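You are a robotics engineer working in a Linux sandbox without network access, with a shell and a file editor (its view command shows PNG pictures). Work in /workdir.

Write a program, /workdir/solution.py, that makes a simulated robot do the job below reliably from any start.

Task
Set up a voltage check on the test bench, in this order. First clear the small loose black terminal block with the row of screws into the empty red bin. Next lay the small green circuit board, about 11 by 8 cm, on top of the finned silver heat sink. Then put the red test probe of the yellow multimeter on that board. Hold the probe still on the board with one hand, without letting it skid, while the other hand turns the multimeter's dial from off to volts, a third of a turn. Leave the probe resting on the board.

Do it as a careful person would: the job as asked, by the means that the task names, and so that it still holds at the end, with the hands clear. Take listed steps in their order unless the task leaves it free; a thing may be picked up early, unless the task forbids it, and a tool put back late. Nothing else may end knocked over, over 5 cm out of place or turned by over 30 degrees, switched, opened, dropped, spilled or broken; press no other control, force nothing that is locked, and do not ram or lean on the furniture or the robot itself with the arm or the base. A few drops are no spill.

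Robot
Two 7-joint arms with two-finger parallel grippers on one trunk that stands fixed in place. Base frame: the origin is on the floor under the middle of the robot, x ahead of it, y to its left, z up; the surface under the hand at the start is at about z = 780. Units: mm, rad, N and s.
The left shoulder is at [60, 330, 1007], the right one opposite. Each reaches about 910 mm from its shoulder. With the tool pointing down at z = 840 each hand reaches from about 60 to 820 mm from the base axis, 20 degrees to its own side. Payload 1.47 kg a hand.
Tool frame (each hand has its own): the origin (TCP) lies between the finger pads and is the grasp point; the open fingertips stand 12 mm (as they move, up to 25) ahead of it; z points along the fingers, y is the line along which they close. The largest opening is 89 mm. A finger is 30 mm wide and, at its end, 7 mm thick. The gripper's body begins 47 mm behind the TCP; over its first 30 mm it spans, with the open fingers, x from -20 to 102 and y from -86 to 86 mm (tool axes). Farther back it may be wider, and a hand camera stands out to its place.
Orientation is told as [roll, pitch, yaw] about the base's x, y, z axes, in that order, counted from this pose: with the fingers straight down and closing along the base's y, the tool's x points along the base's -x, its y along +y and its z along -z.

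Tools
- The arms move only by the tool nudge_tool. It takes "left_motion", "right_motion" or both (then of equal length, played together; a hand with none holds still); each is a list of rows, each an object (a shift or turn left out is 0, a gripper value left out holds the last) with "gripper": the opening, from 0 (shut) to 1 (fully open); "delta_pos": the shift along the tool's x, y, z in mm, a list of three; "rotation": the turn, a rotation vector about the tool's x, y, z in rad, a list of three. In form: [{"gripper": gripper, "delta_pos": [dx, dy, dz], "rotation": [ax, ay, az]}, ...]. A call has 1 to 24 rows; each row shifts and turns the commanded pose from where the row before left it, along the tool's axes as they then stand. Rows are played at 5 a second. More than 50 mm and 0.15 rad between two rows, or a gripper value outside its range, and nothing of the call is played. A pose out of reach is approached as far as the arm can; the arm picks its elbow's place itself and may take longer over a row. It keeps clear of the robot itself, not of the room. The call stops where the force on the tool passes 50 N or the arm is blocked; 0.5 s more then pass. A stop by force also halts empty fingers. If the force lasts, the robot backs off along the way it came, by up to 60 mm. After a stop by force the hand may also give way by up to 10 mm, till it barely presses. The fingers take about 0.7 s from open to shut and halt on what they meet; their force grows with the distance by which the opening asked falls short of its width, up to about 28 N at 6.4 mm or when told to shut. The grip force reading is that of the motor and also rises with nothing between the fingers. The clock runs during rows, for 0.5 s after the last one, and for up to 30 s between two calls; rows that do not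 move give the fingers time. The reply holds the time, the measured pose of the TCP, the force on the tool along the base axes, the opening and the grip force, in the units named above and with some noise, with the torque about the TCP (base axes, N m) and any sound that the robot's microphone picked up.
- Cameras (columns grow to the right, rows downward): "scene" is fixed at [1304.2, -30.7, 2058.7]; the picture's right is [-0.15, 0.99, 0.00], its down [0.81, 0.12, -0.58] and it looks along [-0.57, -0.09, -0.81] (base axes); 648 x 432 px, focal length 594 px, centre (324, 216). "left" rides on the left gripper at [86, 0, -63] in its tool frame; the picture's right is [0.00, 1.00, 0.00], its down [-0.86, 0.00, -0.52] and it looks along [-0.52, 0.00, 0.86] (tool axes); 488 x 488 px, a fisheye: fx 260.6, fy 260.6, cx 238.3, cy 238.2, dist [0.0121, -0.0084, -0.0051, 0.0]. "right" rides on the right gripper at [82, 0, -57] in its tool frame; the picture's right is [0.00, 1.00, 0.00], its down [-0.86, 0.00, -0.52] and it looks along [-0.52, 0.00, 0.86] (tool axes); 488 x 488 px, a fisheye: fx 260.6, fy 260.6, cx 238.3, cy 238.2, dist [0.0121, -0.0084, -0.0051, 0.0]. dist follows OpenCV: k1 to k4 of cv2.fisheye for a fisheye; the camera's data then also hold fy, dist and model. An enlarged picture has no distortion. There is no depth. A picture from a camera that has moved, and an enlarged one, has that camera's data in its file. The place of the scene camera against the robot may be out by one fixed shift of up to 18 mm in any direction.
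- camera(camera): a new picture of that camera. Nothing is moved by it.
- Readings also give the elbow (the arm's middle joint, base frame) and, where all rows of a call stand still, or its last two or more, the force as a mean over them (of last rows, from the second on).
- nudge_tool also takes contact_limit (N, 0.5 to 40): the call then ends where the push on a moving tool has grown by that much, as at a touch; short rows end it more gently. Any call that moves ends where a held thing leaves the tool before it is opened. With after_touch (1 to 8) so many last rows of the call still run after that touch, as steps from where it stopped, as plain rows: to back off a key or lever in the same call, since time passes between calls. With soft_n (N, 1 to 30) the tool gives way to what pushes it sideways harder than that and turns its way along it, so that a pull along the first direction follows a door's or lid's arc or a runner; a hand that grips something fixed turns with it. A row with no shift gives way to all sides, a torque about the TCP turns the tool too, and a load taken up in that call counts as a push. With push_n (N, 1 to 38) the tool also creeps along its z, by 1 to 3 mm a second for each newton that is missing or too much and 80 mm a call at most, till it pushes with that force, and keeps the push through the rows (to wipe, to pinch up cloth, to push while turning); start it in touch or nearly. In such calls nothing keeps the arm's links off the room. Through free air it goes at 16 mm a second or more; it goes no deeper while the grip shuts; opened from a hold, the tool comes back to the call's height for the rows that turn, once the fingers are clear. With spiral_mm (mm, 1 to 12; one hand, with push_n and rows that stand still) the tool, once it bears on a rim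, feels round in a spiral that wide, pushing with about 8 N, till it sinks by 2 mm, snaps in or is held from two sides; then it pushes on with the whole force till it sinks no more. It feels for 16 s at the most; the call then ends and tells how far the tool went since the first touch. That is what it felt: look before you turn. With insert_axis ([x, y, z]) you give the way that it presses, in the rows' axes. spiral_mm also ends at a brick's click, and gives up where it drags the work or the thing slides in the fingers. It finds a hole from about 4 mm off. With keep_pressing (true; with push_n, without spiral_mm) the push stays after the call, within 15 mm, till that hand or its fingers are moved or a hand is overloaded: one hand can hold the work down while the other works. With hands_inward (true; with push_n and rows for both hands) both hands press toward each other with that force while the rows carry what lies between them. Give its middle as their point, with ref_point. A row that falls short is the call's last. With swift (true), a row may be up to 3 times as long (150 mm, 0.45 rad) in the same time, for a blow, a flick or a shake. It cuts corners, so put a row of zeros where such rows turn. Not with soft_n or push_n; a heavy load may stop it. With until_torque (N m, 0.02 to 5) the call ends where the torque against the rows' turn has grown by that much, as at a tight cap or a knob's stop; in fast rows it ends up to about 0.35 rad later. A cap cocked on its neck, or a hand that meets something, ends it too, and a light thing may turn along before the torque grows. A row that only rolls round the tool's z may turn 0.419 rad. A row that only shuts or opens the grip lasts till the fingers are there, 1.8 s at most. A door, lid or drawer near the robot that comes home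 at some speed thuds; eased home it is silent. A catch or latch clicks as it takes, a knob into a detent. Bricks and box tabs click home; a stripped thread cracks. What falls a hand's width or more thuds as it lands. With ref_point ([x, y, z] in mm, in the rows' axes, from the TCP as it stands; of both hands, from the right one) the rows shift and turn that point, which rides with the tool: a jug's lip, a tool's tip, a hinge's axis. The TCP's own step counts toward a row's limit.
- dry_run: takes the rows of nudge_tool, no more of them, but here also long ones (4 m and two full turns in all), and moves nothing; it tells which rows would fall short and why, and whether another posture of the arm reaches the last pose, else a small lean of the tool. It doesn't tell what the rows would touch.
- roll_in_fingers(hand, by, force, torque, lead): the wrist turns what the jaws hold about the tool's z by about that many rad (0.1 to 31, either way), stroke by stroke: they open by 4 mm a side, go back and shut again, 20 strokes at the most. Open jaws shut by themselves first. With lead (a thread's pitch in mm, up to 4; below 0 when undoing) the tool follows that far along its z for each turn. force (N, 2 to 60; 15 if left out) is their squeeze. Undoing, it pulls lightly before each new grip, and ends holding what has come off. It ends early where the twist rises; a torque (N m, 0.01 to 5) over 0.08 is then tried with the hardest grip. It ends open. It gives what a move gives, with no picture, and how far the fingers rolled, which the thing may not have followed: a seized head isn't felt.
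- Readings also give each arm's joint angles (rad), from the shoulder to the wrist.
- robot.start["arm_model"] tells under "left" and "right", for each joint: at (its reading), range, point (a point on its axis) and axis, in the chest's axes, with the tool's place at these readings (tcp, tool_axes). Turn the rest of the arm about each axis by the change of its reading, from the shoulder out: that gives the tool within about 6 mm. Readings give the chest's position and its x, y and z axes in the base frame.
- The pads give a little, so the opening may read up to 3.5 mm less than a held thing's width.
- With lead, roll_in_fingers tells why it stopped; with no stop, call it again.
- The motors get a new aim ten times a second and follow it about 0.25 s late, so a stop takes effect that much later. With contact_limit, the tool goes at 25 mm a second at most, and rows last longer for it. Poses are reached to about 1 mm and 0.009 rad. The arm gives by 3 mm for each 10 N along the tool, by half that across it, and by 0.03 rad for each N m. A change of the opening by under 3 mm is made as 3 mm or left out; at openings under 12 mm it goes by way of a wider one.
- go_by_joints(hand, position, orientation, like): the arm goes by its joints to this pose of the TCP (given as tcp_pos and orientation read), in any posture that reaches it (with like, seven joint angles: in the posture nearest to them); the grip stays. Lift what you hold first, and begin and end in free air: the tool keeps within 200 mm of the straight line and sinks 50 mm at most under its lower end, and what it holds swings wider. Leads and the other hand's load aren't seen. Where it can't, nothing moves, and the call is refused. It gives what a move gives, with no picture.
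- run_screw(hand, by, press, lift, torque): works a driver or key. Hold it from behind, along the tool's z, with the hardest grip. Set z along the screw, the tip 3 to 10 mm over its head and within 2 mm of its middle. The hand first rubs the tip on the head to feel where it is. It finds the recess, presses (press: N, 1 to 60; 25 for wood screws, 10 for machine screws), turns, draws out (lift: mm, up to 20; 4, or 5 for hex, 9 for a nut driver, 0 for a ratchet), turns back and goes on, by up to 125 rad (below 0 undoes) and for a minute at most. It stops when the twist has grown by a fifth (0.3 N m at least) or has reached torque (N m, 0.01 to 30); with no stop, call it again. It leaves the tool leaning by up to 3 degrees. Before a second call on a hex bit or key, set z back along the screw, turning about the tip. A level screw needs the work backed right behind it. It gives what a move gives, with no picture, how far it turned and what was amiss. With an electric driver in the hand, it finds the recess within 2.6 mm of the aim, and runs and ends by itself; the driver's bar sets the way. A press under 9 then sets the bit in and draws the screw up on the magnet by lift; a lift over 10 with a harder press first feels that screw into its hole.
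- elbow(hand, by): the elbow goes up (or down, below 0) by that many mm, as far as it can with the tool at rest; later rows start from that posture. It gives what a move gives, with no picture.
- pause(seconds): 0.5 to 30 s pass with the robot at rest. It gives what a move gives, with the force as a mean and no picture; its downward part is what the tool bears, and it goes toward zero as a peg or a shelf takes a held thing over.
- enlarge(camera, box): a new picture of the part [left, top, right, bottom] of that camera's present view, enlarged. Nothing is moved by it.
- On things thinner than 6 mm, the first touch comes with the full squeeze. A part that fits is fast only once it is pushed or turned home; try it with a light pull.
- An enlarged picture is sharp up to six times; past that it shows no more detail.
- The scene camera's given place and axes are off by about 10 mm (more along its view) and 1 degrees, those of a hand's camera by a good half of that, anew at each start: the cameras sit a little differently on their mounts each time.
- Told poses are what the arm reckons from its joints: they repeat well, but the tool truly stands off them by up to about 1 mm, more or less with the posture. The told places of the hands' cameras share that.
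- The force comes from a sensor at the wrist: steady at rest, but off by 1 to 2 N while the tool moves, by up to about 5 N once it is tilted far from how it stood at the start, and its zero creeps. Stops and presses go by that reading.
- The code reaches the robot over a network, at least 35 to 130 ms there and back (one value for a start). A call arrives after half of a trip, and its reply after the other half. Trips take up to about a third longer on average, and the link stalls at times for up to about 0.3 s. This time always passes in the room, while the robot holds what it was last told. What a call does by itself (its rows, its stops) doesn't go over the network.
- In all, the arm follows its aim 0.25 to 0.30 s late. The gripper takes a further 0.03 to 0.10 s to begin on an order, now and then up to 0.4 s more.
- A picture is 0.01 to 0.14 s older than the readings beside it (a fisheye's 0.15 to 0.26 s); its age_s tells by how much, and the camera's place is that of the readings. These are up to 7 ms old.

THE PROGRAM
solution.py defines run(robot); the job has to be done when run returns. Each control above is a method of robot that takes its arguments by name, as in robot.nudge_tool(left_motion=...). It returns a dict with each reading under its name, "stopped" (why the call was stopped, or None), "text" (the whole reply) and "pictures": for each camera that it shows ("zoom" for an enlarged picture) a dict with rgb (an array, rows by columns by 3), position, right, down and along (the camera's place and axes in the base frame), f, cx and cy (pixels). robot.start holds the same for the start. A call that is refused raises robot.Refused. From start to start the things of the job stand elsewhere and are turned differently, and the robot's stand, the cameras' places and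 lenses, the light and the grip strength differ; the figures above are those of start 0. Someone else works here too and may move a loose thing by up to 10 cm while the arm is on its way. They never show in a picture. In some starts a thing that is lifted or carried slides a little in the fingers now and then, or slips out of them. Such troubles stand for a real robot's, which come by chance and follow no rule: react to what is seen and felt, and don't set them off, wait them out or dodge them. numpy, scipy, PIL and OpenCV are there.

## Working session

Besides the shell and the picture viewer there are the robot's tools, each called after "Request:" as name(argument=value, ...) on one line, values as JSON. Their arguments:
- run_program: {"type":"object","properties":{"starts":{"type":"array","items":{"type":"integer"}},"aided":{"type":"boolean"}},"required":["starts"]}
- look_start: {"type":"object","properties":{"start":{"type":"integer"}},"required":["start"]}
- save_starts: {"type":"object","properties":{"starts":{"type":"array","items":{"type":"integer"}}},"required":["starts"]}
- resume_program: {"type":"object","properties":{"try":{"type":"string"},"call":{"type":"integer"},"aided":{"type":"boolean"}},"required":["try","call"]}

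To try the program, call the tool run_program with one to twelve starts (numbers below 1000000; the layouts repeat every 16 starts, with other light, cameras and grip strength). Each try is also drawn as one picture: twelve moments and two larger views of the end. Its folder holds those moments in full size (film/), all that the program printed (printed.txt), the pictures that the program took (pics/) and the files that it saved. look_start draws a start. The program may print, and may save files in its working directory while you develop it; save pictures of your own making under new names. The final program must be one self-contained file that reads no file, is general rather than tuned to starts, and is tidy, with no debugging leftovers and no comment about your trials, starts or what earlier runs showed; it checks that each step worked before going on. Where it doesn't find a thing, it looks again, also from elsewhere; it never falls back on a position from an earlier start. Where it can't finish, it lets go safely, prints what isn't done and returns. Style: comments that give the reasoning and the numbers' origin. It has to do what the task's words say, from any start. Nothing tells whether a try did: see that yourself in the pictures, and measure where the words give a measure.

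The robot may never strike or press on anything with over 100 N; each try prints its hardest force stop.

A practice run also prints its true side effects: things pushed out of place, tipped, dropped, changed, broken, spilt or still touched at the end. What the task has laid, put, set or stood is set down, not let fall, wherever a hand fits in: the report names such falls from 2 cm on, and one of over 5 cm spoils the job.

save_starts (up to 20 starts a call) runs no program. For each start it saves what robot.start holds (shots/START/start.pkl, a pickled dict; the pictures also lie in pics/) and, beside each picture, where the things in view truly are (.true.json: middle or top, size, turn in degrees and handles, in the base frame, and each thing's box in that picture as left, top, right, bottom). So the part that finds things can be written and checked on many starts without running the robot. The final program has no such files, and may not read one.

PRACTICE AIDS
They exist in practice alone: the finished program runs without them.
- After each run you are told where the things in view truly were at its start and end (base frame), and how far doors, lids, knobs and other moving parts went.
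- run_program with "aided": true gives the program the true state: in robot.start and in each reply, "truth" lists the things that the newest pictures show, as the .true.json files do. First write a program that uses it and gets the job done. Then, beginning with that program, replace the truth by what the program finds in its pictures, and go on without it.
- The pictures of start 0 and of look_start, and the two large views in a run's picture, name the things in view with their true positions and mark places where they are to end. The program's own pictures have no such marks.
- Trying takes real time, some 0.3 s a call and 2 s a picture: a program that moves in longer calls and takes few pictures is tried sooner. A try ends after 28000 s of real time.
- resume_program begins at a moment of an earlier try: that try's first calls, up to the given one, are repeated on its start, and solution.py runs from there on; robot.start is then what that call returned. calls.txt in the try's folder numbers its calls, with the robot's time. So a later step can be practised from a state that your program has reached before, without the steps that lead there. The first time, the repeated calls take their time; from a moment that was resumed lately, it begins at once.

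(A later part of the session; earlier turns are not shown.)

```bash
cd /workdir; ls; wc -l src/*.py; cat build.sh; cat src/a_head.py src/b_camera.py src/c_gripper.py
```

```text
build.sh
data
pics
runs
shots
solution.py
src
src_v1
src_v2
start0
tmp
   47 src/a_head.py
  216 src/b_camera.py
   42 src/c_gripper.py
  278 src/d_things.py
   79 src/e_clutter.py
  175 src/f_arm.py
  228 src/g_plan.py
  482 src/h_job.py
 1547 total
#!/bin/sh
# ./build.sh [dbg] : concatenates src/ into solution.py (dbg appends the tracing)
cd /workdir; cat src/*.py > solution.py
[ "$1" = dbg ] && cat tmp/dbg.py >> solution.py
[ -n "$2" ] && cat "$2" >> solution.py
python3 -c "import ast;ast.parse(open('solution.py').read())"
"""Voltage check on the test bench: block into the bin, board onto the heat sink,
red probe onto the board, and the dial to volts while the probe is held there.

Units are mm, N and degrees unless a name says otherwise; places are in the base frame.
"""
from collections import Counter
from dataclasses import dataclass, field, replace
from functools import cache, cached_property
from itertools import combinations, cycle, product

import cv2
import numpy as np
from scipy import ndimage, optimize
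from scipy.spatial.transform import Rotation

BENCH = 780.0  # height of the bench top, from the robot's description
UP = np.array([0.0, 0.0, 1.0])


def direction(degrees):
    return np.array([np.cos(np.radians(degrees)), np.sin(np.radians(degrees)), 0])


def wrap(degrees, period=360):
    return (degrees + period / 2) % period - period / 2


def rotation(yaw, pitch=0.0, roll=0.0):
    return Rotation.from_euler("ZYX", [yaw, pitch, roll], degrees=True).as_matrix()


def angles(axes):
    """Yaw, pitch and roll of a rotation matrix."""
    return np.degrees(np.arctan2([axes[1, 0], -axes[2, 0], axes[2, 1]], [axes[0, 0], np.hypot(*axes[2, 1:]), axes[2, 2]]))


def ramp(value, zero, one):
    return np.clip((value - zero) / (one - zero), 0, 1)


def climb(score, start, steps):
    """The nearest maximum of `score`, sought with first steps of the given sizes; a size of 0 keeps that value."""
    ways = np.diag(steps)[np.flatnonzero(steps)]
    simplex = np.eye(len(ways) + 1, len(ways), -1)
    found = optimize.minimize(lambda u: -score(start + u @ ways), simplex[0], method="Nelder-Mead",
                              options=dict(initial_simplex=simplex, xatol=0.03, fatol=1e-4))
    return start + found.x @ ways


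# ----------------------------------------------------------------------------- cameras

FISHEYE_EDGE = 1.05  # rad off its axis; the image circle ends just beyond


class Grid:
    """A level raster over the bench: rows run along x, columns along y."""

    def __init__(self, low, high, step):
        self.low, self.step = np.array(low, float), step
        axes = [np.arange(a, b, step) for a, b in zip(low, high)]
        self.xy = np.stack(np.meshgrid(*axes, indexing="ij"), -1).astype(np.float32)
        self.shape = self.xy.shape[:2]

    def at(self, z):
        return np.dstack([self.xy, np.full(self.shape, z, np.float32)])

    def cell(self, xy):
        return (np.asarray(xy)[..., :2] - self.low) / self.step

    def place(self, cell):
        return self.low + np.asarray(cell) * self.step


class View:
    """One picture of a hand camera. `mount` is that camera's correction, shared by all its
    pictures: a shift (mm) and a rotation vector (rad) in the camera's axes. `load` is the
    thing in the hand, if any."""

    def __init__(self, picture, mount, tcp, tool_axes, opening, load=None):
        self.rgb = np.ascontiguousarray(picture["rgb"])
        self.mount, self.tcp, self.tool_axes, self.opening, self.load = mount, tcp, tool_axes, opening, load
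        self.told_place = np.array(picture["position"], float)
        told = np.column_stack([picture[k] for k in ("right", "down", "along")])
        self.told_axes = Rotation.from_matrix(told).as_matrix()
        self.focal = np.array([picture["f"], picture.get("fy", picture["f"])])
        self.centre = np.array([picture["cx"], picture["cy"]])
        self.dist = picture["dist"] if picture.get("model") == "fisheye" else None

    def pose(self, mount=None):
        mount = self.mount if mount is None else mount
        return (self.told_place + self.told_axes @ mount[:3],
                self.told_axes @ Rotation.from_rotvec(mount[3:]).as_matrix())

    def spread(self, angle):
        """How far from the picture's centre a ray at that angle lands, in focal lengths."""
        return np.tan(angle) if self.dist is None else angle * np.polyval([*self.dist[::-1], 1], angle ** 2)

    def project(self, points):
        """Pixels (column, row) of base-frame points."""
        place, axes = self.pose()
        q = (points - place) @ axes
        radius = np.hypot(q[..., 0], q[..., 1]) + 1e-9
        angle = np.arctan2(radius, q[..., 2])
        spread = self.spread(np.minimum(angle, 1.4))
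        return (self.centre + self.focal * q[..., :2] * (spread / radius)[..., None]).astype(np.float32)

    def sample(self, image, points):
        """Values of a per-pixel image at base-frame points; zero outside the picture."""
        pixels = self.project(points).reshape(-1, 2)
        width = min(len(pixels), 4096)  # remap takes its list in the shape of a picture
        values = cv2.remap(image, np.resize(pixels, (-(-len(pixels) // width), width, 2)), None, cv2.INTER_LINEAR)
        return values.reshape(-1, *image.shape[2:])[:len(pixels)].reshape(points.shape[:-1] + image.shape[2:])

    @cached_property
    def rays(self):
        """Direction of every second pixel, in the camera's axes."""
        rows, cols = self.rgb.shape[:2]
        flat = (np.dstack(np.meshgrid(np.arange(0, cols, 2), np.arange(0, rows, 2))) + 0.5 - self.centre) / self.focal
        spread = np.linalg.norm(flat, axis=-1) + 1e-9
        angles = np.linspace(0, 1.4, 141)
        angle = np.interp(spread, self.spread(angles), angles)
        return np.dstack([flat * (np.sin(angle) / spread)[..., None], np.cos(angle)])

    def per_pixel(self, per_ray):
        return cv2.resize(per_ray.astype(np.float32), self.rgb.shape[1::-1], interpolation=cv2.INTER_NEAREST)

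    def misses(self, boxes, origin, axes, margin):
        """1 for the pixels that look past all these boxes, which are given in that frame."""
        eye, eye_axes = self.pose()
        eye, inverse, past = (eye - origin) @ axes, 1 / (self.rays @ (eye_axes.T @ axes) + 1e-12), True
        for low, high in boxes:
            a, b = (low - margin - eye) * inverse, (high + margin - eye) * inverse
            past &= np.maximum(np.minimum(a, b).max(-1), 0) > np.maximum(a, b).min(-1)
        return self.per_pixel(past)

    def beside(self, thing, margin=5):
        """1 for the pixels that look past a thing."""
        return self.misses([thing.kind.box], thing.foot, thing.axes, margin)

    @cached_property
    def clear(self):
        """1 where the picture shows the room, 0 where the camera's own gripper or its load is."""
        return (self.per_pixel(self.rays[..., 2] > np.cos(FISHEYE_EDGE)) * (self.beside(self.load) if self.load else 1)
                * self.misses(gripper_boxes(self.opening, with_camera=False), self.tcp, self.tool_axes, 1))

    @cached_property
    def colours(self):
        """The colour classes as layers, and `clear` as the last one."""
        return np.dstack(colour_maps(self.rgb) + [self.clear]).astype(np.float32)


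def fit_fingers(views):
    """Shifts the mount till the open fingers' known outline lies on their outline in the
    pictures. Returns the contrast found along it (about 0.5 when it fits)."""
    edges = [((-12, 44.4, 10.4), (10, 44.4, 10.4), (0, 0, 1)),  # from, to, outward; tool axes
             ((-15.3, 44.4, -22), (-15.3, 44.4, 8), (-1, 0, 0)),
             ((15, 51.6, -4), (15, 51.6, 8), (0, 1, 0)),
             ((15, 52.9, -25), (15, 52.9, -9), (0, 1, 0)),
             ((15, 46.5, 10.2), (15, 50, 10.2), (0, 0, 1))]
    view, mirrors = views[0], np.array([[[1, 1, 1]], [[1, -1, 1]]])
    outline = (np.vstack([np.linspace(a, b, 8) for a, b, _ in edges]) * mirrors).reshape(-1, 3)
    outward = (np.repeat([n for _, _, n in edges], 8, axis=0) * mirrors).reshape(-1, 3)
    outline, outward = view.tcp + outline @ view.tool_axes.T, outward @ view.tool_axes.T
    # The black fingers stay put in every picture while the room behind them changes.
    light = np.mean([v.rgb.max(-1) for v in views], 0).astype(np.float32)
    light = np.minimum(light / np.median(light), 1)

    def contrast(shift, image, gap):
        view.mount[:3] = shift
        return float(np.mean(view.sample(image, outline + gap * outward) - view.sample(image, outline - gap * outward)))

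    blurred = cv2.GaussianBlur(light, (0, 0), 3)
    steps = np.arange(-15, 16, 3.0)
    shift = max(product(steps, steps, steps), key=lambda s: contrast(s, blurred, 3))
    for image, gap in ((blurred, 2.5), (cv2.GaussianBlur(light, (0, 0), 1), 0.8)):
        shift = climb(lambda s: contrast(s, image, gap), shift, [gap] * 3)
    return contrast(shift, light, 2.5)


def match_on_bench(first, second, grid, reach):
    """Places where two views, both laid flat on the bench plane, show the same detail."""
    flats, masks = [], []
    for view in (first, second):
        grey = cv2.cvtColor(view.rgb, cv2.COLOR_RGB2GRAY).astype(np.float32)
        flat = view.sample(grey, grid.at(BENCH))
        # Band-pass: grain and glare differ between views, scratches and edges don't.
        flats.append(cv2.GaussianBlur(flat, (0, 0), 0.8) - cv2.GaussianBlur(flat, (0, 0), 4))
        seen = view.sample(view.clear, grid.at(BENCH)) > 0.99
        near = np.linalg.norm(grid.xy - view.pose()[0][:2], axis=-1) < 380
        masks.append(ndimage.binary_erosion(seen & near, iterations=14))
    half = 9
    both = masks[0] & masks[1]
    rim = half + reach + 1
    both[:rim] = both[-rim:] = both[:, :rim] = both[:, -rim:] = False
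    corners = cv2.goodFeaturesToTrack(np.arcsinh(flats[0] / 3), 400, 0.005, 9,
                                      mask=both.astype(np.uint8), blockSize=9)
    pairs = []
    for col, row in np.zeros((0, 2), int) if corners is None else corners[:, 0].astype(int):
        patch = flats[0][row - half:row + half + 1, col - half:col + half + 1]
        area = flats[1][row - rim + 1:row + rim, col - rim + 1:col + rim]
        score = cv2.matchTemplate(area, patch, cv2.TM_CCOEFF_NORMED)
        r, c = np.unravel_index(score.argmax(), score.shape)
        if score[r, c] > 0.72 and 0 < r < 2 * reach and 0 < c < 2 * reach:
            shift = [r - reach + peak_offset(score[r - 1:r + 2, c]),
                     c - reach + peak_offset(score[r, c - 1:c + 2])]
            pairs.append([grid.place([row, col]), grid.place(np.add([row, col], shift))])
    return np.array(pairs).reshape(-1, 2, 2)


def peak_offset(three):
    """Where the parabola through three samples peaks, counted from the middle one."""
    return 0.5 * (three[0] - three[2]) / min(three[0] - 2 * three[1] + three[2], -1e-9)


def calibrate(views, grid):
    """Finds the shared mount correction of a hand's views; False if the fingers don't show.

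    The mount is off by several mm, about as much as the jaws clear the board by. The
    fingers pin the camera near the TCP. Its turn, which counts farther off, follows
    from details on the bench: they must land at the same place from every view.
    """
    mount = views[0].mount
    mount[:] = 0
    if fit_fingers(views) < 0.2:
        return False

    def tcp_seen(guess):
        place, axes = views[0].pose(guess)
        return (views[0].tcp - place) @ axes

    anchor, sights = tcp_seen(mount), []
    for pair in combinations(views, 2):
        spots = match_on_bench(*pair, grid, 9)
        rays = [(np.c_[spots[:, k], np.full(len(spots), BENCH)] - view.pose()[0]) @ view.pose()[1]
                for k, view in enumerate(pair)]
        sights.append((pair, rays))

    def gaps(guess):
        """Per detail, the gap across and along the way that its height would shift it."""
        found = []
        for pair, rays in sights:
            hits, slopes = [], []
            for view, ray in zip(pair, rays):
                place, axes = view.pose(guess)
                ray = ray @ axes.T
                slopes.append(ray[:, :2] / ray[:, 2:])
                hits.append(place[:2] + slopes[-1] * (BENCH - place[2]))
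            way, gap = slopes[0] - slopes[1], hits[0] - hits[1]
            way /= np.linalg.norm(way, axis=1, keepdims=True)
            found += [way[:, 0] * gap[:, 1] - way[:, 1] * gap[:, 0], 0.3 * (way * gap).sum(1)]
        return np.concatenate(found)

    def misfit(guess, scale):
        # Stray matches count little; the fingers are good to 0.3 mm, the mount's turn to 0.008 rad.
        gap = gaps(guess) / scale
        return np.r_[0.5 * np.sign(gap) * np.sqrt(np.log1p(gap ** 2)),
                     (tcp_seen(guess) - anchor) / 0.3, guess[3:] / 0.008]

    for scale in (3, 1):
        mount[:] = optimize.least_squares(misfit, mount.copy(), x_scale=[1] * 3 + [0.01] * 3, args=(scale,)).x
    for view in views:
        view.__dict__.pop("clear", None)
    return True


# ----------------------------------------------------------------------------- the hand's shape

FULL_OPENING = 88.8


def tip_ahead(opening):
    """How far the fingertips stand ahead of the TCP; they swing on 12 to 25 mm arcs."""
    return float(np.interp(opening, [0, 25, 44, 60, 75, FULL_OPENING], [24.2, 24.7, 23.6, 21.2, 17.1, 12.1]))


def gripper_boxes(opening, with_camera=True):
    """The hand as boxes (low corner, high corner) in tool axes, measured from its outline."""
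    tip, gap = tip_ahead(opening), opening / 2
    knuckle = 0.36 * opening + 56
    right_side = [((-15, gap, tip - 8), (15, gap + 7, tip)),
                  ((-15, gap, tip - 42), (15, gap + 8, tip - 8)),
                  ((-9, gap, tip - 42), (9, gap + 14, tip - 8)),
                  ((-15, gap - 3, tip - 52), (15, gap + 22, tip - 42)),
                  ((-15, gap - 12, tip - 62), (15, (gap + 22 + knuckle) / 2, tip - 52)),
                  ((-10, gap - 20, -90), (10, knuckle, tip - 62))]
    boxes = right_side + [((a[0], -b[1], a[2]), (b[0], -a[1], b[2])) for a, b in right_side]
    boxes += [((-21, -53, -80), (21, 53, -47)), ((-36, -54, -250), (34, 54, -80))]
    if with_camera:
        boxes += [((72, -17, -100), (112, 17, -47)), ((30, -8, -135), (80, 8, -85)),
                  ((-62, -55, -125), (-30, 55, -76))]
    return [(np.array(low, float), np.array(high, float)) for low, high in boxes]


def box_surface(low, high, step):
    """Points at most `step` apart all over a box's faces."""
    axes = [np.linspace(a, b, max(2, int(np.ceil((b - a) / step)) + 1)) for a, b in zip(low, high)]
    points = np.stack(np.meshgrid(*axes, indexing="ij"), -1).reshape(-1, 3)
    return points[((points == low) | (points == high)).any(1)]


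@cache
def hand_surface(opening):
    """Points on the part of the hand that can meet things on the bench, in tool axes."""
    points = np.vstack([box_surface(low, high, 6 if high[2] > -45 else 10) for low, high in gripper_boxes(opening)])
    return points[points[:, 2] > -190]
```

```bash
cd /workdir; cat src/d_things.py
```

```text
# ----------------------------------------------------------------------------- finding things

GREEN, RED, YELLOW, BLUE, PALE, DARK, LIGHT = range(7)


def colour_maps(rgb):
    """How much each pixel is of each colour class, 0 to 1. Hues are ratios and lightness is
    counted against the bench's own green, so exposure and colour cast hardly matter."""
    r, g, b = cv2.split(cv2.GaussianBlur(rgb.astype(np.float32), (0, 0), 0.8))
    top = np.maximum(np.maximum(r, g), b)
    over_red, over_blue = (g - r) / (top + 20), (g - b) / (top + 20)
    bench = (over_red > 0.2) & (over_blue > 0.1)
    light = top / (np.median(g[bench]) if bench.sum() > 500 else 120)
    green = ramp(over_red, 0.10, 0.26) * ramp(over_blue, 0.0, 0.08)
    red = ramp(over_red, -0.18, -0.42) * ramp(over_blue, 0.25, 0.15)
    return [green, red,
            ramp(over_blue, 0.14, 0.30) * ramp(over_red, 0.12, -0.04) * ramp(over_red, -0.55, -0.40),
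            ramp(over_blue, -0.10, -0.28),
            ramp(np.maximum(np.abs(over_red), np.abs(over_blue)), 0.24, 0.09) * ramp(light, 0.55, 0.95),
            ramp(light, 0.95, 0.6) * (1 - green) * (1 - red),
            ramp(np.log2(light + 0.01), -1.2, 1.0)]


@dataclass(frozen=True)
class Cue:
    """Points of a thing (x along it, z up from its foot) that show a colour, and points next
    to them that don't. Where the side walls have that colour too, `walls` gives each point's
    outward direction: seen from that side, the outline runs along the foot instead of the top.
    `strict` weighs the colour against the thing where it shows outside."""
    colour: int
    inside: np.ndarray
    outside: np.ndarray
    weight: float = 1.0
    walls: np.ndarray = None
    strict: float = 1.0


def rim(x, y, z, length, width, gap, count):
    """Points along a rectangle's sides, `gap` outside of them, with their outward directions."""
    along = np.linspace(-0.42, 0.42, count)
    across = np.linspace(-0.3, 0.3, max(1, round(count * width / length)) + 1)
    points = np.array([(t * length, side * (width / 2 + gap), 0, side) for side in (-1, 1) for t in along]
                      + [(side * (length / 2 + gap), t * width, side, 0) for side in (-1, 1) for t in across])
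    return np.c_[points[:, :2] + (x, y), np.full(len(points), z)], points[:, 2:]


def patch(colour, x, y, z, length, width, gap, weight=1.0, count=6, solid=False, strict=1.0):
    """A rectangle of one colour on a different ground; `solid` if its sides share the colour."""
    inside, outward = rim(x, y, z, length, width, -min(gap, 0.3 * width), count)
    return Cue(colour, inside, rim(x, y, z, length, width, gap, count)[0], weight, outward if solid else None, strict)


def stripe(colour, start, end, z, beside, weight):
    """A thin line of one colour along a thing's axis, with none of it `beside` mm to each side."""
    inside = np.array([(x, 0, z) for x in np.linspace(start, end, 4)] * 2)
    return Cue(colour, inside, inside + np.repeat([(0, beside, 0), (0, -beside, 0)], 4, axis=0), weight)


def swapped(cue):
    """The same outline where the colour is that of the ground."""
    return replace(cue, inside=cue.outside, outside=cue.inside)


# The looks of the things; all sizes are measured from the hand cameras' pictures.

def block_cues(gap):
    """Three brass plates in a black body."""
    plates = [patch(YELLOW, x, 0, 16.5, 15, 25, gap + 1, 0.5, 3) for x in (-22, 0, 22)]
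    return plates + [patch(DARK, 0, 0, 23.5, 68, 27, gap, 1.5, solid=True)]


def fallen_block_cues(gap):
    """On its side or its face, the block is just a black bar."""
    return [patch(DARK, 0, 0, 24, 68, 24, gap, solid=True, strict=1.5)]


def board_cues(gap):
    """The board is green on green, so it is known by its parts: cans, relays and a white box."""
    cans = [patch(PALE, x, y, 20, 8, 8, gap, 0.5, 2) for x, y in ((-38, 21.5), (-19, -21), (19.5, 21.5), (39.5, 21.5))]
    relays = [patch(PALE, x, y, 15, 16, 7.5, gap, 1, 3) for x, y in ((-19, 0.5), (-19, 21), (0.5, -20.5))]
    return cans + relays + [patch(BLUE, 0, 21, 15, 15, 7, gap, 1.5, 3), patch(YELLOW, 38.5, 0.5, 15, 14, 7, gap, 1.5, 3),
                            patch(PALE, 37, -25, 20, 29, 17, gap, 1.5, 4)]


def sink_cues(gap):
    return [patch(PALE, 0, 0, 36, 110, 70, gap, 2, 8), swapped(patch(GREEN, 0, 0, 36, 110, 70, gap, 1, 8))]


def bin_cues(gap):
    """A red box whose front wall is cut down to 42 mm."""
    cue = patch(RED, 0, 0, 75, 240, 160, gap, 1, 12, solid=True)
    for points in (cue.inside, cue.outside):
        points[cue.walls[:, 0] > 0, 2] = 42
    return [cue]


def probe_cues(gap):
    """Both edges have to show, or one edge of any wide red thing would pass for half a probe.
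    Its x points to the metal tip, which is neither green nor red; the lead leaves the other end."""
    shoulders = np.array([(end, side, 0) for end in (-1, 1) for side in (-1, 1)])
    behind = np.array([(x, y, 6) for x in (-47, -51) for y in np.linspace(-5, 5, 5)])
    return [patch(RED, 0, 0, 7, 86, 13.5, gap, 1, 10, strict=2),
            Cue(RED, shoulders * (43 - gap, 4.5, 0) + (0, 0, 7), shoulders * (43 + gap, 4.5, 0) + (0, 0, 7), 0.25),
            Cue(RED, behind, behind * (-1, 1, 1), 0.12),
            *(swapped(stripe(colour, 50, 66, 7, 5, 0.05)) for colour in (GREEN, RED))]


def meter_cues(gap):
    return [swapped(patch(YELLOW, 0, 0, 42, 159, 77, min(gap, 3), 2, 10)), patch(LIGHT, 52, 0, 42, 32, 63, gap),
            swapped(patch(LIGHT, DIAL_OFFSET, 0, 55, 36, 36, gap + 4, 0.5))]


@dataclass(frozen=True)
class Kind:
    """A kind of thing: its box, its looks, the least match that counts as found (about midway
    between true and false likenesses), and after how many degrees it looks the same.
    Seen with other looks, it is still the same kind."""
    name: str
    size: tuple
    cues: object = field(default=None, compare=False)
    least: float = field(default=0.0, compare=False)
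    period: int = 360
    nose: float = 0.0  # what sticks out beyond the box, along its x
    tips: tuple = (0, 0)  # whether the hand has to follow its pitch, and its roll, when it leans

    @property
    def box(self):
        length, width, height = self.size
        return np.array([-length / 2, -width / 2, 0]), np.array([length / 2 + self.nose, width / 2, height])


DIAL_OFFSET = -15.0  # the dial's axis along the meter, whose x points to its display
BLOCK = Kind("terminal block", (70, 27, 24), block_cues, 0.3, 180)  # 30 wide, or 24 on its side
FALLEN_BLOCK = replace(BLOCK, cues=fallen_block_cues, least=0.42)
BIN = Kind("red bin", (240, 160, 75), bin_cues, 0.45)
BOARD = Kind("circuit board", (110, 75, 20), board_cues, 0.33, tips=(1, 1))
SINK = Kind("heat sink", (110, 70, 36), sink_cues, 0.5, 180)
PROBE = Kind("red probe", (86, 13.5, 13.5), probe_cues, 0.4, nose=27, tips=(1, 0))
METER = Kind("multimeter", (180, 94, 42), meter_cues, 0.35)


@dataclass(frozen=True)
class Thing:
    """A thing as it lies: the middle of its foot, the heading of its x, its tilt, how well it matched
    its looks, what share of them the pictures showed, and points of its lead, if it has one."""
    kind: Kind
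    foot: np.ndarray
    heading: float
    pitch: float = 0.0
    roll: float = 0.0
    match: float = 0.0
    seen: float = 0.0
    lead: np.ndarray = None

    @cached_property
    def axes(self):
        return rotation(self.heading, self.pitch, self.roll)

    @property
    def top(self):
        return round(self.foot[2] + np.max(self.kind.box * self.axes[2], 0).sum(), 2)

    def laid(self, level):
        """The same thing lying level at that height."""
        return replace(self, foot=np.array([*self.foot[:2], level]), pitch=0.0, roll=0.0)

    def world(self, points):
        return self.foot + np.asarray(points, float) @ self.axes.T

    def local(self, points):
        return (points - self.foot) @ self.axes

    def covers(self, points, margin):
        """Which points lie over or under it, with its outline grown by `margin`."""
        low, high = self.kind.box
        flat = ((points - self.foot) @ rotation(self.heading))[..., :2]
        return ((flat > low[:2] - margin) & (flat < high[:2] + margin)).all(-1)


class Template:
    """A kind's cues as one weighted list of points. Edges are tested at several `gaps` (mm)
    at once, which makes the match peak at the true pose instead of being flat around it."""

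    def __init__(self, kind, gaps):
        cues = [cue for gap in gaps for cue in kind.cues(gap)]
        counts = [len(cue.inside) for cue in cues]
        self.points = np.array([np.vstack([getattr(cue, side) for cue in cues]) for side in ("inside", "outside")])
        self.walls = np.vstack([np.zeros((len(cue.inside), 2)) if cue.walls is None else cue.walls for cue in cues])
        self.colour = np.repeat([cue.colour for cue in cues], counts)
        self.strict = np.repeat([cue.strict for cue in cues], counts)
        self.weight = np.repeat([cue.weight / len(cue.inside) for cue in cues], counts) / sum(cue.weight for cue in cues)

    def rate(self, thing, views):
        """`thing` with its match: 1 for a perfect likeness, 0 for none or where no view shows it."""
        found, seen = 0, 0
        for view in views:
            eye = thing.local(view.pose()[0])
            points = self.points.copy()
            points[:, ((eye[:2] - points[0, :, :2]) * self.walls).sum(1) > 0, 2] = 0
            values = view.sample(view.colours, thing.world(points))
            shown = values[:, np.arange(len(self.colour)), self.colour]
            trust = values[..., -1].min(0) * (300 / np.linalg.norm(eye)) ** 3  # near views are sharper
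            found, seen = found + trust * (shown[0] - self.strict * shown[1]), seen + trust
        weight = self.weight / np.maximum(seen, 0.1)
        return replace(thing, match=float(weight @ found), seen=float(weight @ seen))


def refine(thing, views, reach=6, fallen=False):
    """The best match within about `reach` mm of `thing`, first on wide edges and then on narrow ones.
    Height and tilt are fitted only for a `fallen` thing; that takes views from several sides."""
    def posed(guess):
        return Thing(thing.kind, guess[:3], *guess[3:], lead=thing.lead)

    guess = np.array([*thing.foot, thing.heading, thing.pitch, thing.roll])
    turn = 120 / thing.kind.size[0]  # degrees that move its ends by 1 mm
    steps = np.array([1, 1, fallen, turn, *np.multiply(thing.kind.tips, 2 * turn * fallen)])
    for widest in (reach, 3):
        template = Template(thing.kind, np.linspace(0.2, 1, 4) * widest)
        guess = climb(lambda g: template.rate(posed(g), views).match, guess, steps * widest / 2)
    return Template(thing.kind, [3]).rate(posed(guess), views)


def best_first(things):
    return sorted(things, key=lambda thing: -thing.match)


def search(kind, views, grid, level):
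    """The best few places in `grid` for a thing of this kind that stands at height `level`.

    The views are laid flat at the thing's height and its template is slid over them. That
    smears a tall thing by about a fifth of its height, so its edges start that wide.
    """
    smear = max(4, kind.size[2] / 5)
    template = Template(kind, [smear])
    plane = grid.at(level + np.average(template.points[0, :, 2], weights=template.weight))
    found, seen = 0, 0
    for view in views:
        values = view.sample(view.colours, plane)
        trust = values[..., -1:] * (300 / np.linalg.norm(plane - view.pose()[0], axis=-1, keepdims=True)) ** 3
        found, seen = found + trust * values, seen + trust
    colours = cv2.GaussianBlur((found / np.maximum(seen, 0.1)).astype(np.float32), (0, 0), smear / grid.step / 2)
    half = int(np.linalg.norm(template.points[..., :2], axis=-1).max() / grid.step) + 2
    headings = np.arange(0, kind.period, min(10, np.degrees(2 * smear / grid.step / half)))
    scores = np.zeros((len(headings), *grid.shape), np.float32)
    for score, heading in zip(scores, headings):
        cells = (Thing(kind, np.zeros(3), heading).world(template.points)[..., :2] / grid.step).round().astype(int) + half
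        for colour in set(template.colour):
            kernel, own = np.zeros((2 * half + 1,) * 2, np.float32), template.colour == colour
            for side, weight in enumerate((template.weight, -template.weight * template.strict)):
                np.add.at(kernel, tuple(cells[side, own].T), weight[own])
            score += cv2.filter2D(np.ascontiguousarray(colours[..., colour]), -1, kernel, borderType=cv2.BORDER_CONSTANT)
    best, things = scores.max(0), []
    for _ in range(3):
        cell = np.unravel_index(best.argmax(), best.shape)
        foot, heading = np.array([*grid.place(cell), level]), headings[scores[:, cell[0], cell[1]].argmax()]
        ends = [refine(Thing(kind, foot, heading + turn), views, 1.5 * smear) for turn in range(0, kind.period, 180)]
        things.append(best_first(ends)[0])
        best[np.linalg.norm(grid.xy - foot[:2], axis=-1) < 0.4 * kind.size[0]] = -9
    return best_first(things)


def search_fallen(kind, views, grid):
    """The best match for a thing that may lie on others or lean against them. Its middle can
    be as high as the board on the sink (56 mm), and it leans by up to some 35 degrees."""
    rough = best_first(thing for rise in range(0, 57, 14) for thing in search(kind, views, grid, BENCH + rise))[:5]
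    tilts = {tuple(np.multiply(kind.tips, tilt)) for tilt in product((-20, 0, 20), repeat=2)}
    template = Template(kind, [3, 6])
    guesses = [template.rate(replace(thing, pitch=pitch, roll=roll), views) for thing in rough for pitch, roll in tilts]
    return best_first(refine(guess, views, 8, fallen=True) for guess in best_first(guesses)[:6])[0]


def lead_near(probe, view, red_bin):
    """Points of the red lead, 1.5 mm apart, within 80 mm of the probe's middle."""
    points = Grid(probe.foot[:2] - 80, probe.foot[:2] + 80, 1.5).at(probe.foot[2] + 5)
    red = view.colours[..., RED] * view.clear * view.beside(red_bin) * view.beside(probe, 2)
    return points[view.sample(red, points) > 0.5]
```

```bash
cd /workdir; cat src/e_clutter.py src/f_arm.py
```

```text
# ----------------------------------------------------------------------------- what is in the way

AREA = Grid((270, -840), (990, 510), 3)  # all that the hands can reach, and a hand's width more
BIN_WALL, BIN_FLOOR = 6.0, 4.0


class Clutter:
    """What else stands on the bench, found by carving a lattice of points: where a picture
    shows bare bench, the whole ray to it is empty. A point that was never cleared is solid
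    once enough pictures showed something there that no known thing accounts for."""
    LAYER, LAYERS = 6, 25  # up to 150 mm, which the hands stay above when they travel

    def __init__(self, views):
        green = np.max([view.sample(view.colours[..., GREEN] * view.clear, AREA.at(BENCH)) for view in views], 0)
        self.front_edge = AREA.xy[np.argmax(green.mean(1) > 0.3), 0, 0]
        points = np.vstack([AREA.at(BENCH + (k + 0.5) * self.LAYER).reshape(-1, 3) for k in range(self.LAYERS)])
        self.points = points[points[:, 0] > self.front_edge]
        self.sightings = np.zeros(len(self.points), np.int8)

    def carve(self, view, things):
        # One pixel of margin, and near rays only, so that small camera errors don't eat thin things.
        bare, red = (cv2.erode(view.colours[..., colour] * view.clear, np.ones((3, 3))) for colour in (GREEN, RED))
        strange = np.prod([view.beside(thing) for thing in things] + [view.clear, 1 - view.colours[..., GREEN]], axis=0)
        eye = view.pose()[0]
        near = np.flatnonzero(np.linalg.norm(self.points - eye.astype(np.float32), axis=1) < 560)
        points = self.points[near]
        bare, red, strange = view.sample(np.dstack([bare, red, strange]), points).T > 0.8
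        # A ray that passes the bench's front edge shows the floor, which is nothing strange.
        landing = eye[0] + (points[:, 0] - eye[0]) * (eye[2] - BENCH) / np.maximum(eye[2] - points[:, 2], 1)
        self.sightings[near] += strange & (landing > self.front_edge + 10)
        empty = near[bare | (red & (points[:, 2] > BENCH + BIN.size[2]))]  # no red thing tops the bin
        self.points, self.sightings = np.delete(self.points, empty, 0), np.delete(self.sightings, empty)

    def relief(self, things):
        """The heights of all that is solid, with these known things put in as their boxes."""
        # The higher a point, the likelier it is that rays to unrelated things cross there.
        points = self.points[self.sightings > np.digitize(self.points[:, 2] - BENCH, [12, 70])]
        solid = np.zeros((*AREA.shape, self.LAYERS), bool)
        solid[(*AREA.cell(points).round().astype(int).T, ((points[:, 2] - BENCH) / self.LAYER).astype(int))] = True
        # Such crossings are specks that hang in the air; real things are large or stand on the bench.
        lumps, _ = ndimage.label(solid)
        real = np.bincount(lumps.ravel()) > 800
        real[lumps[..., 0]] = True
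        heights = ((solid & real[lumps]) * np.arange(1, self.LAYERS + 1)).max(-1) * np.float32(self.LAYER)
        # What is low and under 12 mm wide is a lead: it gives way, so it counts as one layer only.
        leads = (heights <= 30) & (ndimage.grey_opening(heights, 4) < heights)
        heights[leads] = np.maximum(ndimage.grey_opening(heights, 4), self.LAYER)[leads]
        for thing in things:
            inside = thing.covers(AREA.at(0), 0)
            if thing.kind is BIN:
                inside &= ~thing.covers(AREA.at(0), -BIN_WALL)
            heights[inside] = np.maximum(heights[inside], thing.top - BENCH)
        return Relief(heights.astype(np.float32))


class Relief:
    """A height map, grown by several margins, that tells how crowded a place is. Since it has
    no overhangs, whatever fits at a place can also go straight up from there."""
    PRICES = {0: 8.0, 3: 3.0, 6: 1.5, 12: 0.7, 21: 0.2}  # margin: cost of cutting well into it

    def __init__(self, heights):
        layers = []
        for margin in self.PRICES:
            size = 2 * round(margin / AREA.step) + 1
            grown = cv2.dilate(heights, cv2.getStructuringElement(cv2.MORPH_ELLIPSE, (size, size)))
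            layers.append(BENCH + grown + margin / 2 * (grown > Clutter.LAYER))  # leads give way and need no headroom
        self.grown = np.dstack(layers)

    def depths(self, points):
        """Per margin, how far the deepest of the points lies under the map."""
        cells = np.clip(AREA.cell(points).round().astype(int), 0, np.subtract(AREA.shape, 1))
        return (self.grown[cells[:, 0], cells[:, 1]] - points[:, 2:]).max(0)

    def crowding(self, points):
        """A cut of 15 mm may be the map's own error; beyond that, a collision gets ever surer."""
        depths = self.depths(points)
        return float(ramp(depths, 0, 15) @ list(self.PRICES.values()) + max(0, depths[0] - 15) / 4)


# ----------------------------------------------------------------------------- moving an arm

STILL = {"delta_pos": [0, 0, 0]}  # a row that doesn't move
FINGERS_DOWN = np.diag([-1.0, 1.0, -1.0])  # the tool's axes at zero roll, pitch and yaw


class Setback(Exception):
    """A step went wrong; it may be tried again."""


@dataclass(frozen=True)
class Pose:
    """A pose of the TCP. `lean` tips the fingers toward the side of the camera, which raises
    the camera and draws the wrist back the other way; `roll` tips the closing line."""
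    place: np.ndarray
    yaw: float
    lean: float = 0.0
    roll: float = 0.0

    @cached_property
    def axes(self):
        return rotation(self.yaw, self.lean, self.roll) @ FINGERS_DOWN

    def moved(self, shift):
        return replace(self, place=self.place + shift)

    def at_height(self, z):
        return self.moved((z - self.place[2]) * UP)

    def hand(self, opening):
        return self.place + hand_surface(opening) @ self.axes.T


class Arm:
    """One arm with its hand and camera. Each move starts from the measured pose, so errors don't add up."""

    def __init__(self, robot, hand):
        self.robot, self.hand, self.reply = robot, hand, robot.start
        self.side = 1 if hand == "left" else -1
        self.price = 1.0 if hand == "left" else 0.0  # the right hand is on the side of the bin and the sink
        self.shoulder = np.array([60.0, 330.0 * self.side, 1007.0])
        self.home = Pose(np.array([460.0, 350.0 if hand == "left" else -480.0, 1060.0]), 60 * self.side)
        self.mount, self.calibrated = np.zeros(6), False
        self.last_view = None
        self.grip = None  # how it holds its load, while it has one

    def read(self, name):
        return np.array(self.reply[f"{self.hand}_{name}"], float)

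    @property
    def pose(self):
        return Pose(self.read("tcp_pos"), *np.degrees(self.read("orientation"))[::-1])

    @property
    def opening(self):
        return float(self.read("opening"))

    def bearing(self, pose):
        x, y, _ = pose.place - self.shoulder
        return np.degrees(np.arctan2(y, x))

    def twist(self, pose):
        """The yaw counted outward from the arm's own plane. The last joint allows 5 to 355
        with the elbow up, and some 30 less as the elbow swings out."""
        return self.side * (pose.yaw - self.bearing(pose)) % 360

    def yaw_change(self, start, goal):
        """The turn between two poses, the way round that the last joint allows."""
        return self.side * (self.twist(goal) - self.twist(start)) + self.bearing(goal) - self.bearing(start)

    def strain(self, pose):
        """The cost of coming near the arm's limits, endless beyond them. By the arm model the
        wrist lies 247 mm behind the TCP and 76 mm off its axis, and gets 649 mm from the shoulder."""
        way = pose.place - 247 * pose.axes[:, 2] - self.shoulder
        along = way @ pose.axes[:, 2]
        stretch = np.hypot(np.sqrt(way @ way - along ** 2) - 76, along)
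        off_middle = abs(self.twist(pose) - 175)
        if stretch > 640 or off_middle > 150:
            return np.inf
        return 1.5 * ramp(stretch, 605, 640) + 0.5 * ramp(off_middle, 125, 150)

    def overlooking(self, place, twist):
        """A high pose within reach from which the camera looks down on `place`."""
        pose = Pose(np.array([place[0], place[1], 1010.0]), 0, 15)
        pose = replace(pose, yaw=self.bearing(pose) + self.side * np.clip(twist, 50, 280))
        while self.strain(pose) > 1 and np.linalg.norm(pose.place - self.shoulder) > 500:
            pose = pose.moved(-10 * direction(self.bearing(pose)))
        return pose

    def shape(self, pose, opening):
        """Points on the hand and its load."""
        return np.vstack([pose.hand(opening)] + ([outline(self.grip.load(pose))] if self.grip else []))

    def between(self, start, goal, step, swing=8):
        """Poses on the straight way to `goal`, at most `step` mm and `swing` degrees apart."""
        shift = goal.place - start.place
        turn = np.array([self.yaw_change(start, goal), goal.lean - start.lean, goal.roll - start.roll])
        count = max(1, int(np.ceil(max(np.linalg.norm(shift) / step, np.linalg.norm(turn) / swing))))
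        return [Pose(start.place + t * shift, *(t * turn + (start.yaw, start.lean, start.roll)))
                for t in np.arange(1, count + 1) / count]

    def rows(self, goals, step, swing=8):
        rows, last = [], self.pose
        for goal in goals:
            for pose in self.between(last, goal, step, swing):
                rows.append({"delta_pos": ((pose.place - last.place) @ last.axes).tolist(),
                             "rotation": Rotation.from_matrix(last.axes.T @ pose.axes).as_rotvec().tolist()})
                last = pose
        return rows

    def play(self, rows, **options):
        """Plays rows in calls of 24; tells why it stopped, if it did."""
        for first in range(0, len(rows), 24):
            self.reply = self.robot.nudge_tool(**{f"{self.hand}_motion": rows[first:first + 24]}, **options)
            if "left the tool" in (self.reply["stopped"] or ""):
                raise Setback(f"something slipped from the {self.hand} hand")
            if self.reply["stopped"]:
                return self.reply["stopped"]
        return None

    def can_reach(self, *goals):
        reply = self.robot.dry_run(**{f"{self.hand}_motion": self.rows(goals, 250, 60)[:24]})
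        return "fall short" not in reply["text"]

    def go(self, *goals, opening=None, step=45):
        """Moves through free air; a last still row lets the lagging arm settle."""
        rows = self.rows(goals, step) + [STILL]
        if opening is not None:
            rows[0]["gripper"] = opening / FULL_OPENING
        stopped = self.play(rows)
        if not stopped and np.linalg.norm(self.pose.place - goals[-1].place) > 2.5:
            stopped = self.play(self.rows(goals[-1:], step) + [STILL])
        if stopped or np.linalg.norm(self.pose.place - goals[-1].place) > 8:
            raise Setback(f"the {self.hand} arm didn't get where it should ({stopped or 'out of reach'})")

    def feel(self, goal, step):
        """Moves slowly, till 4 N (twice the moving sensor's error) are met; tells whether they were."""
        return bool(self.play(self.rows([goal], step), contact_limit=4))

    def set_fingers(self, opening):
        self.play([{"gripper": opening / FULL_OPENING}, STILL, STILL])

    def unfold(self):
        """Takes the arm home with its elbow up, where all joints are far from their ends."""
        try:
            self.reply = self.robot.go_by_joints(hand=self.hand, position=self.home.place.tolist(),
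                                                 orientation=[0, 0, np.radians(self.home.yaw)],
                                                 like=[0, -0.2, 0, 1.9, 0, 1.5, -2.1])
        except self.robot.Refused:
            self.go(self.home)

    def park(self):
        """Up and home. The elbow drifts outward as the arm works; from there a long reach
        would run the shoulder's first joint to its end, so it is put back."""
        if np.linalg.norm(self.pose.place - self.home.place) > 10:
            self.go(self.pose.at_height(max(self.pose.place[2], 1000)), self.home)
            if abs(self.read("joint angles")[2]) > 0.5:
                self.unfold()

    def view(self, picture):
        pose = self.pose
        return View(picture, self.mount, pose.place, pose.axes, self.opening, self.grip and self.grip.load(pose))

    def look(self):
        self.last_view = self.view(self.robot.camera(camera=self.hand)["pictures"][self.hand])
        return self.last_view

    def look_closely(self, point):
        """An enlarged picture of 100 px around a point of the last one; it is sharp up to six times."""
        view = self.last_view
        column, row = np.clip(view.project(point), 50, min(view.rgb.shape[:2]) - 50).astype(int).tolist()
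        box = [column - 50, row - 50, column + 50, row + 50]
        return self.view(self.robot.enlarge(camera=self.hand, box=box)["pictures"]["zoom"])
```

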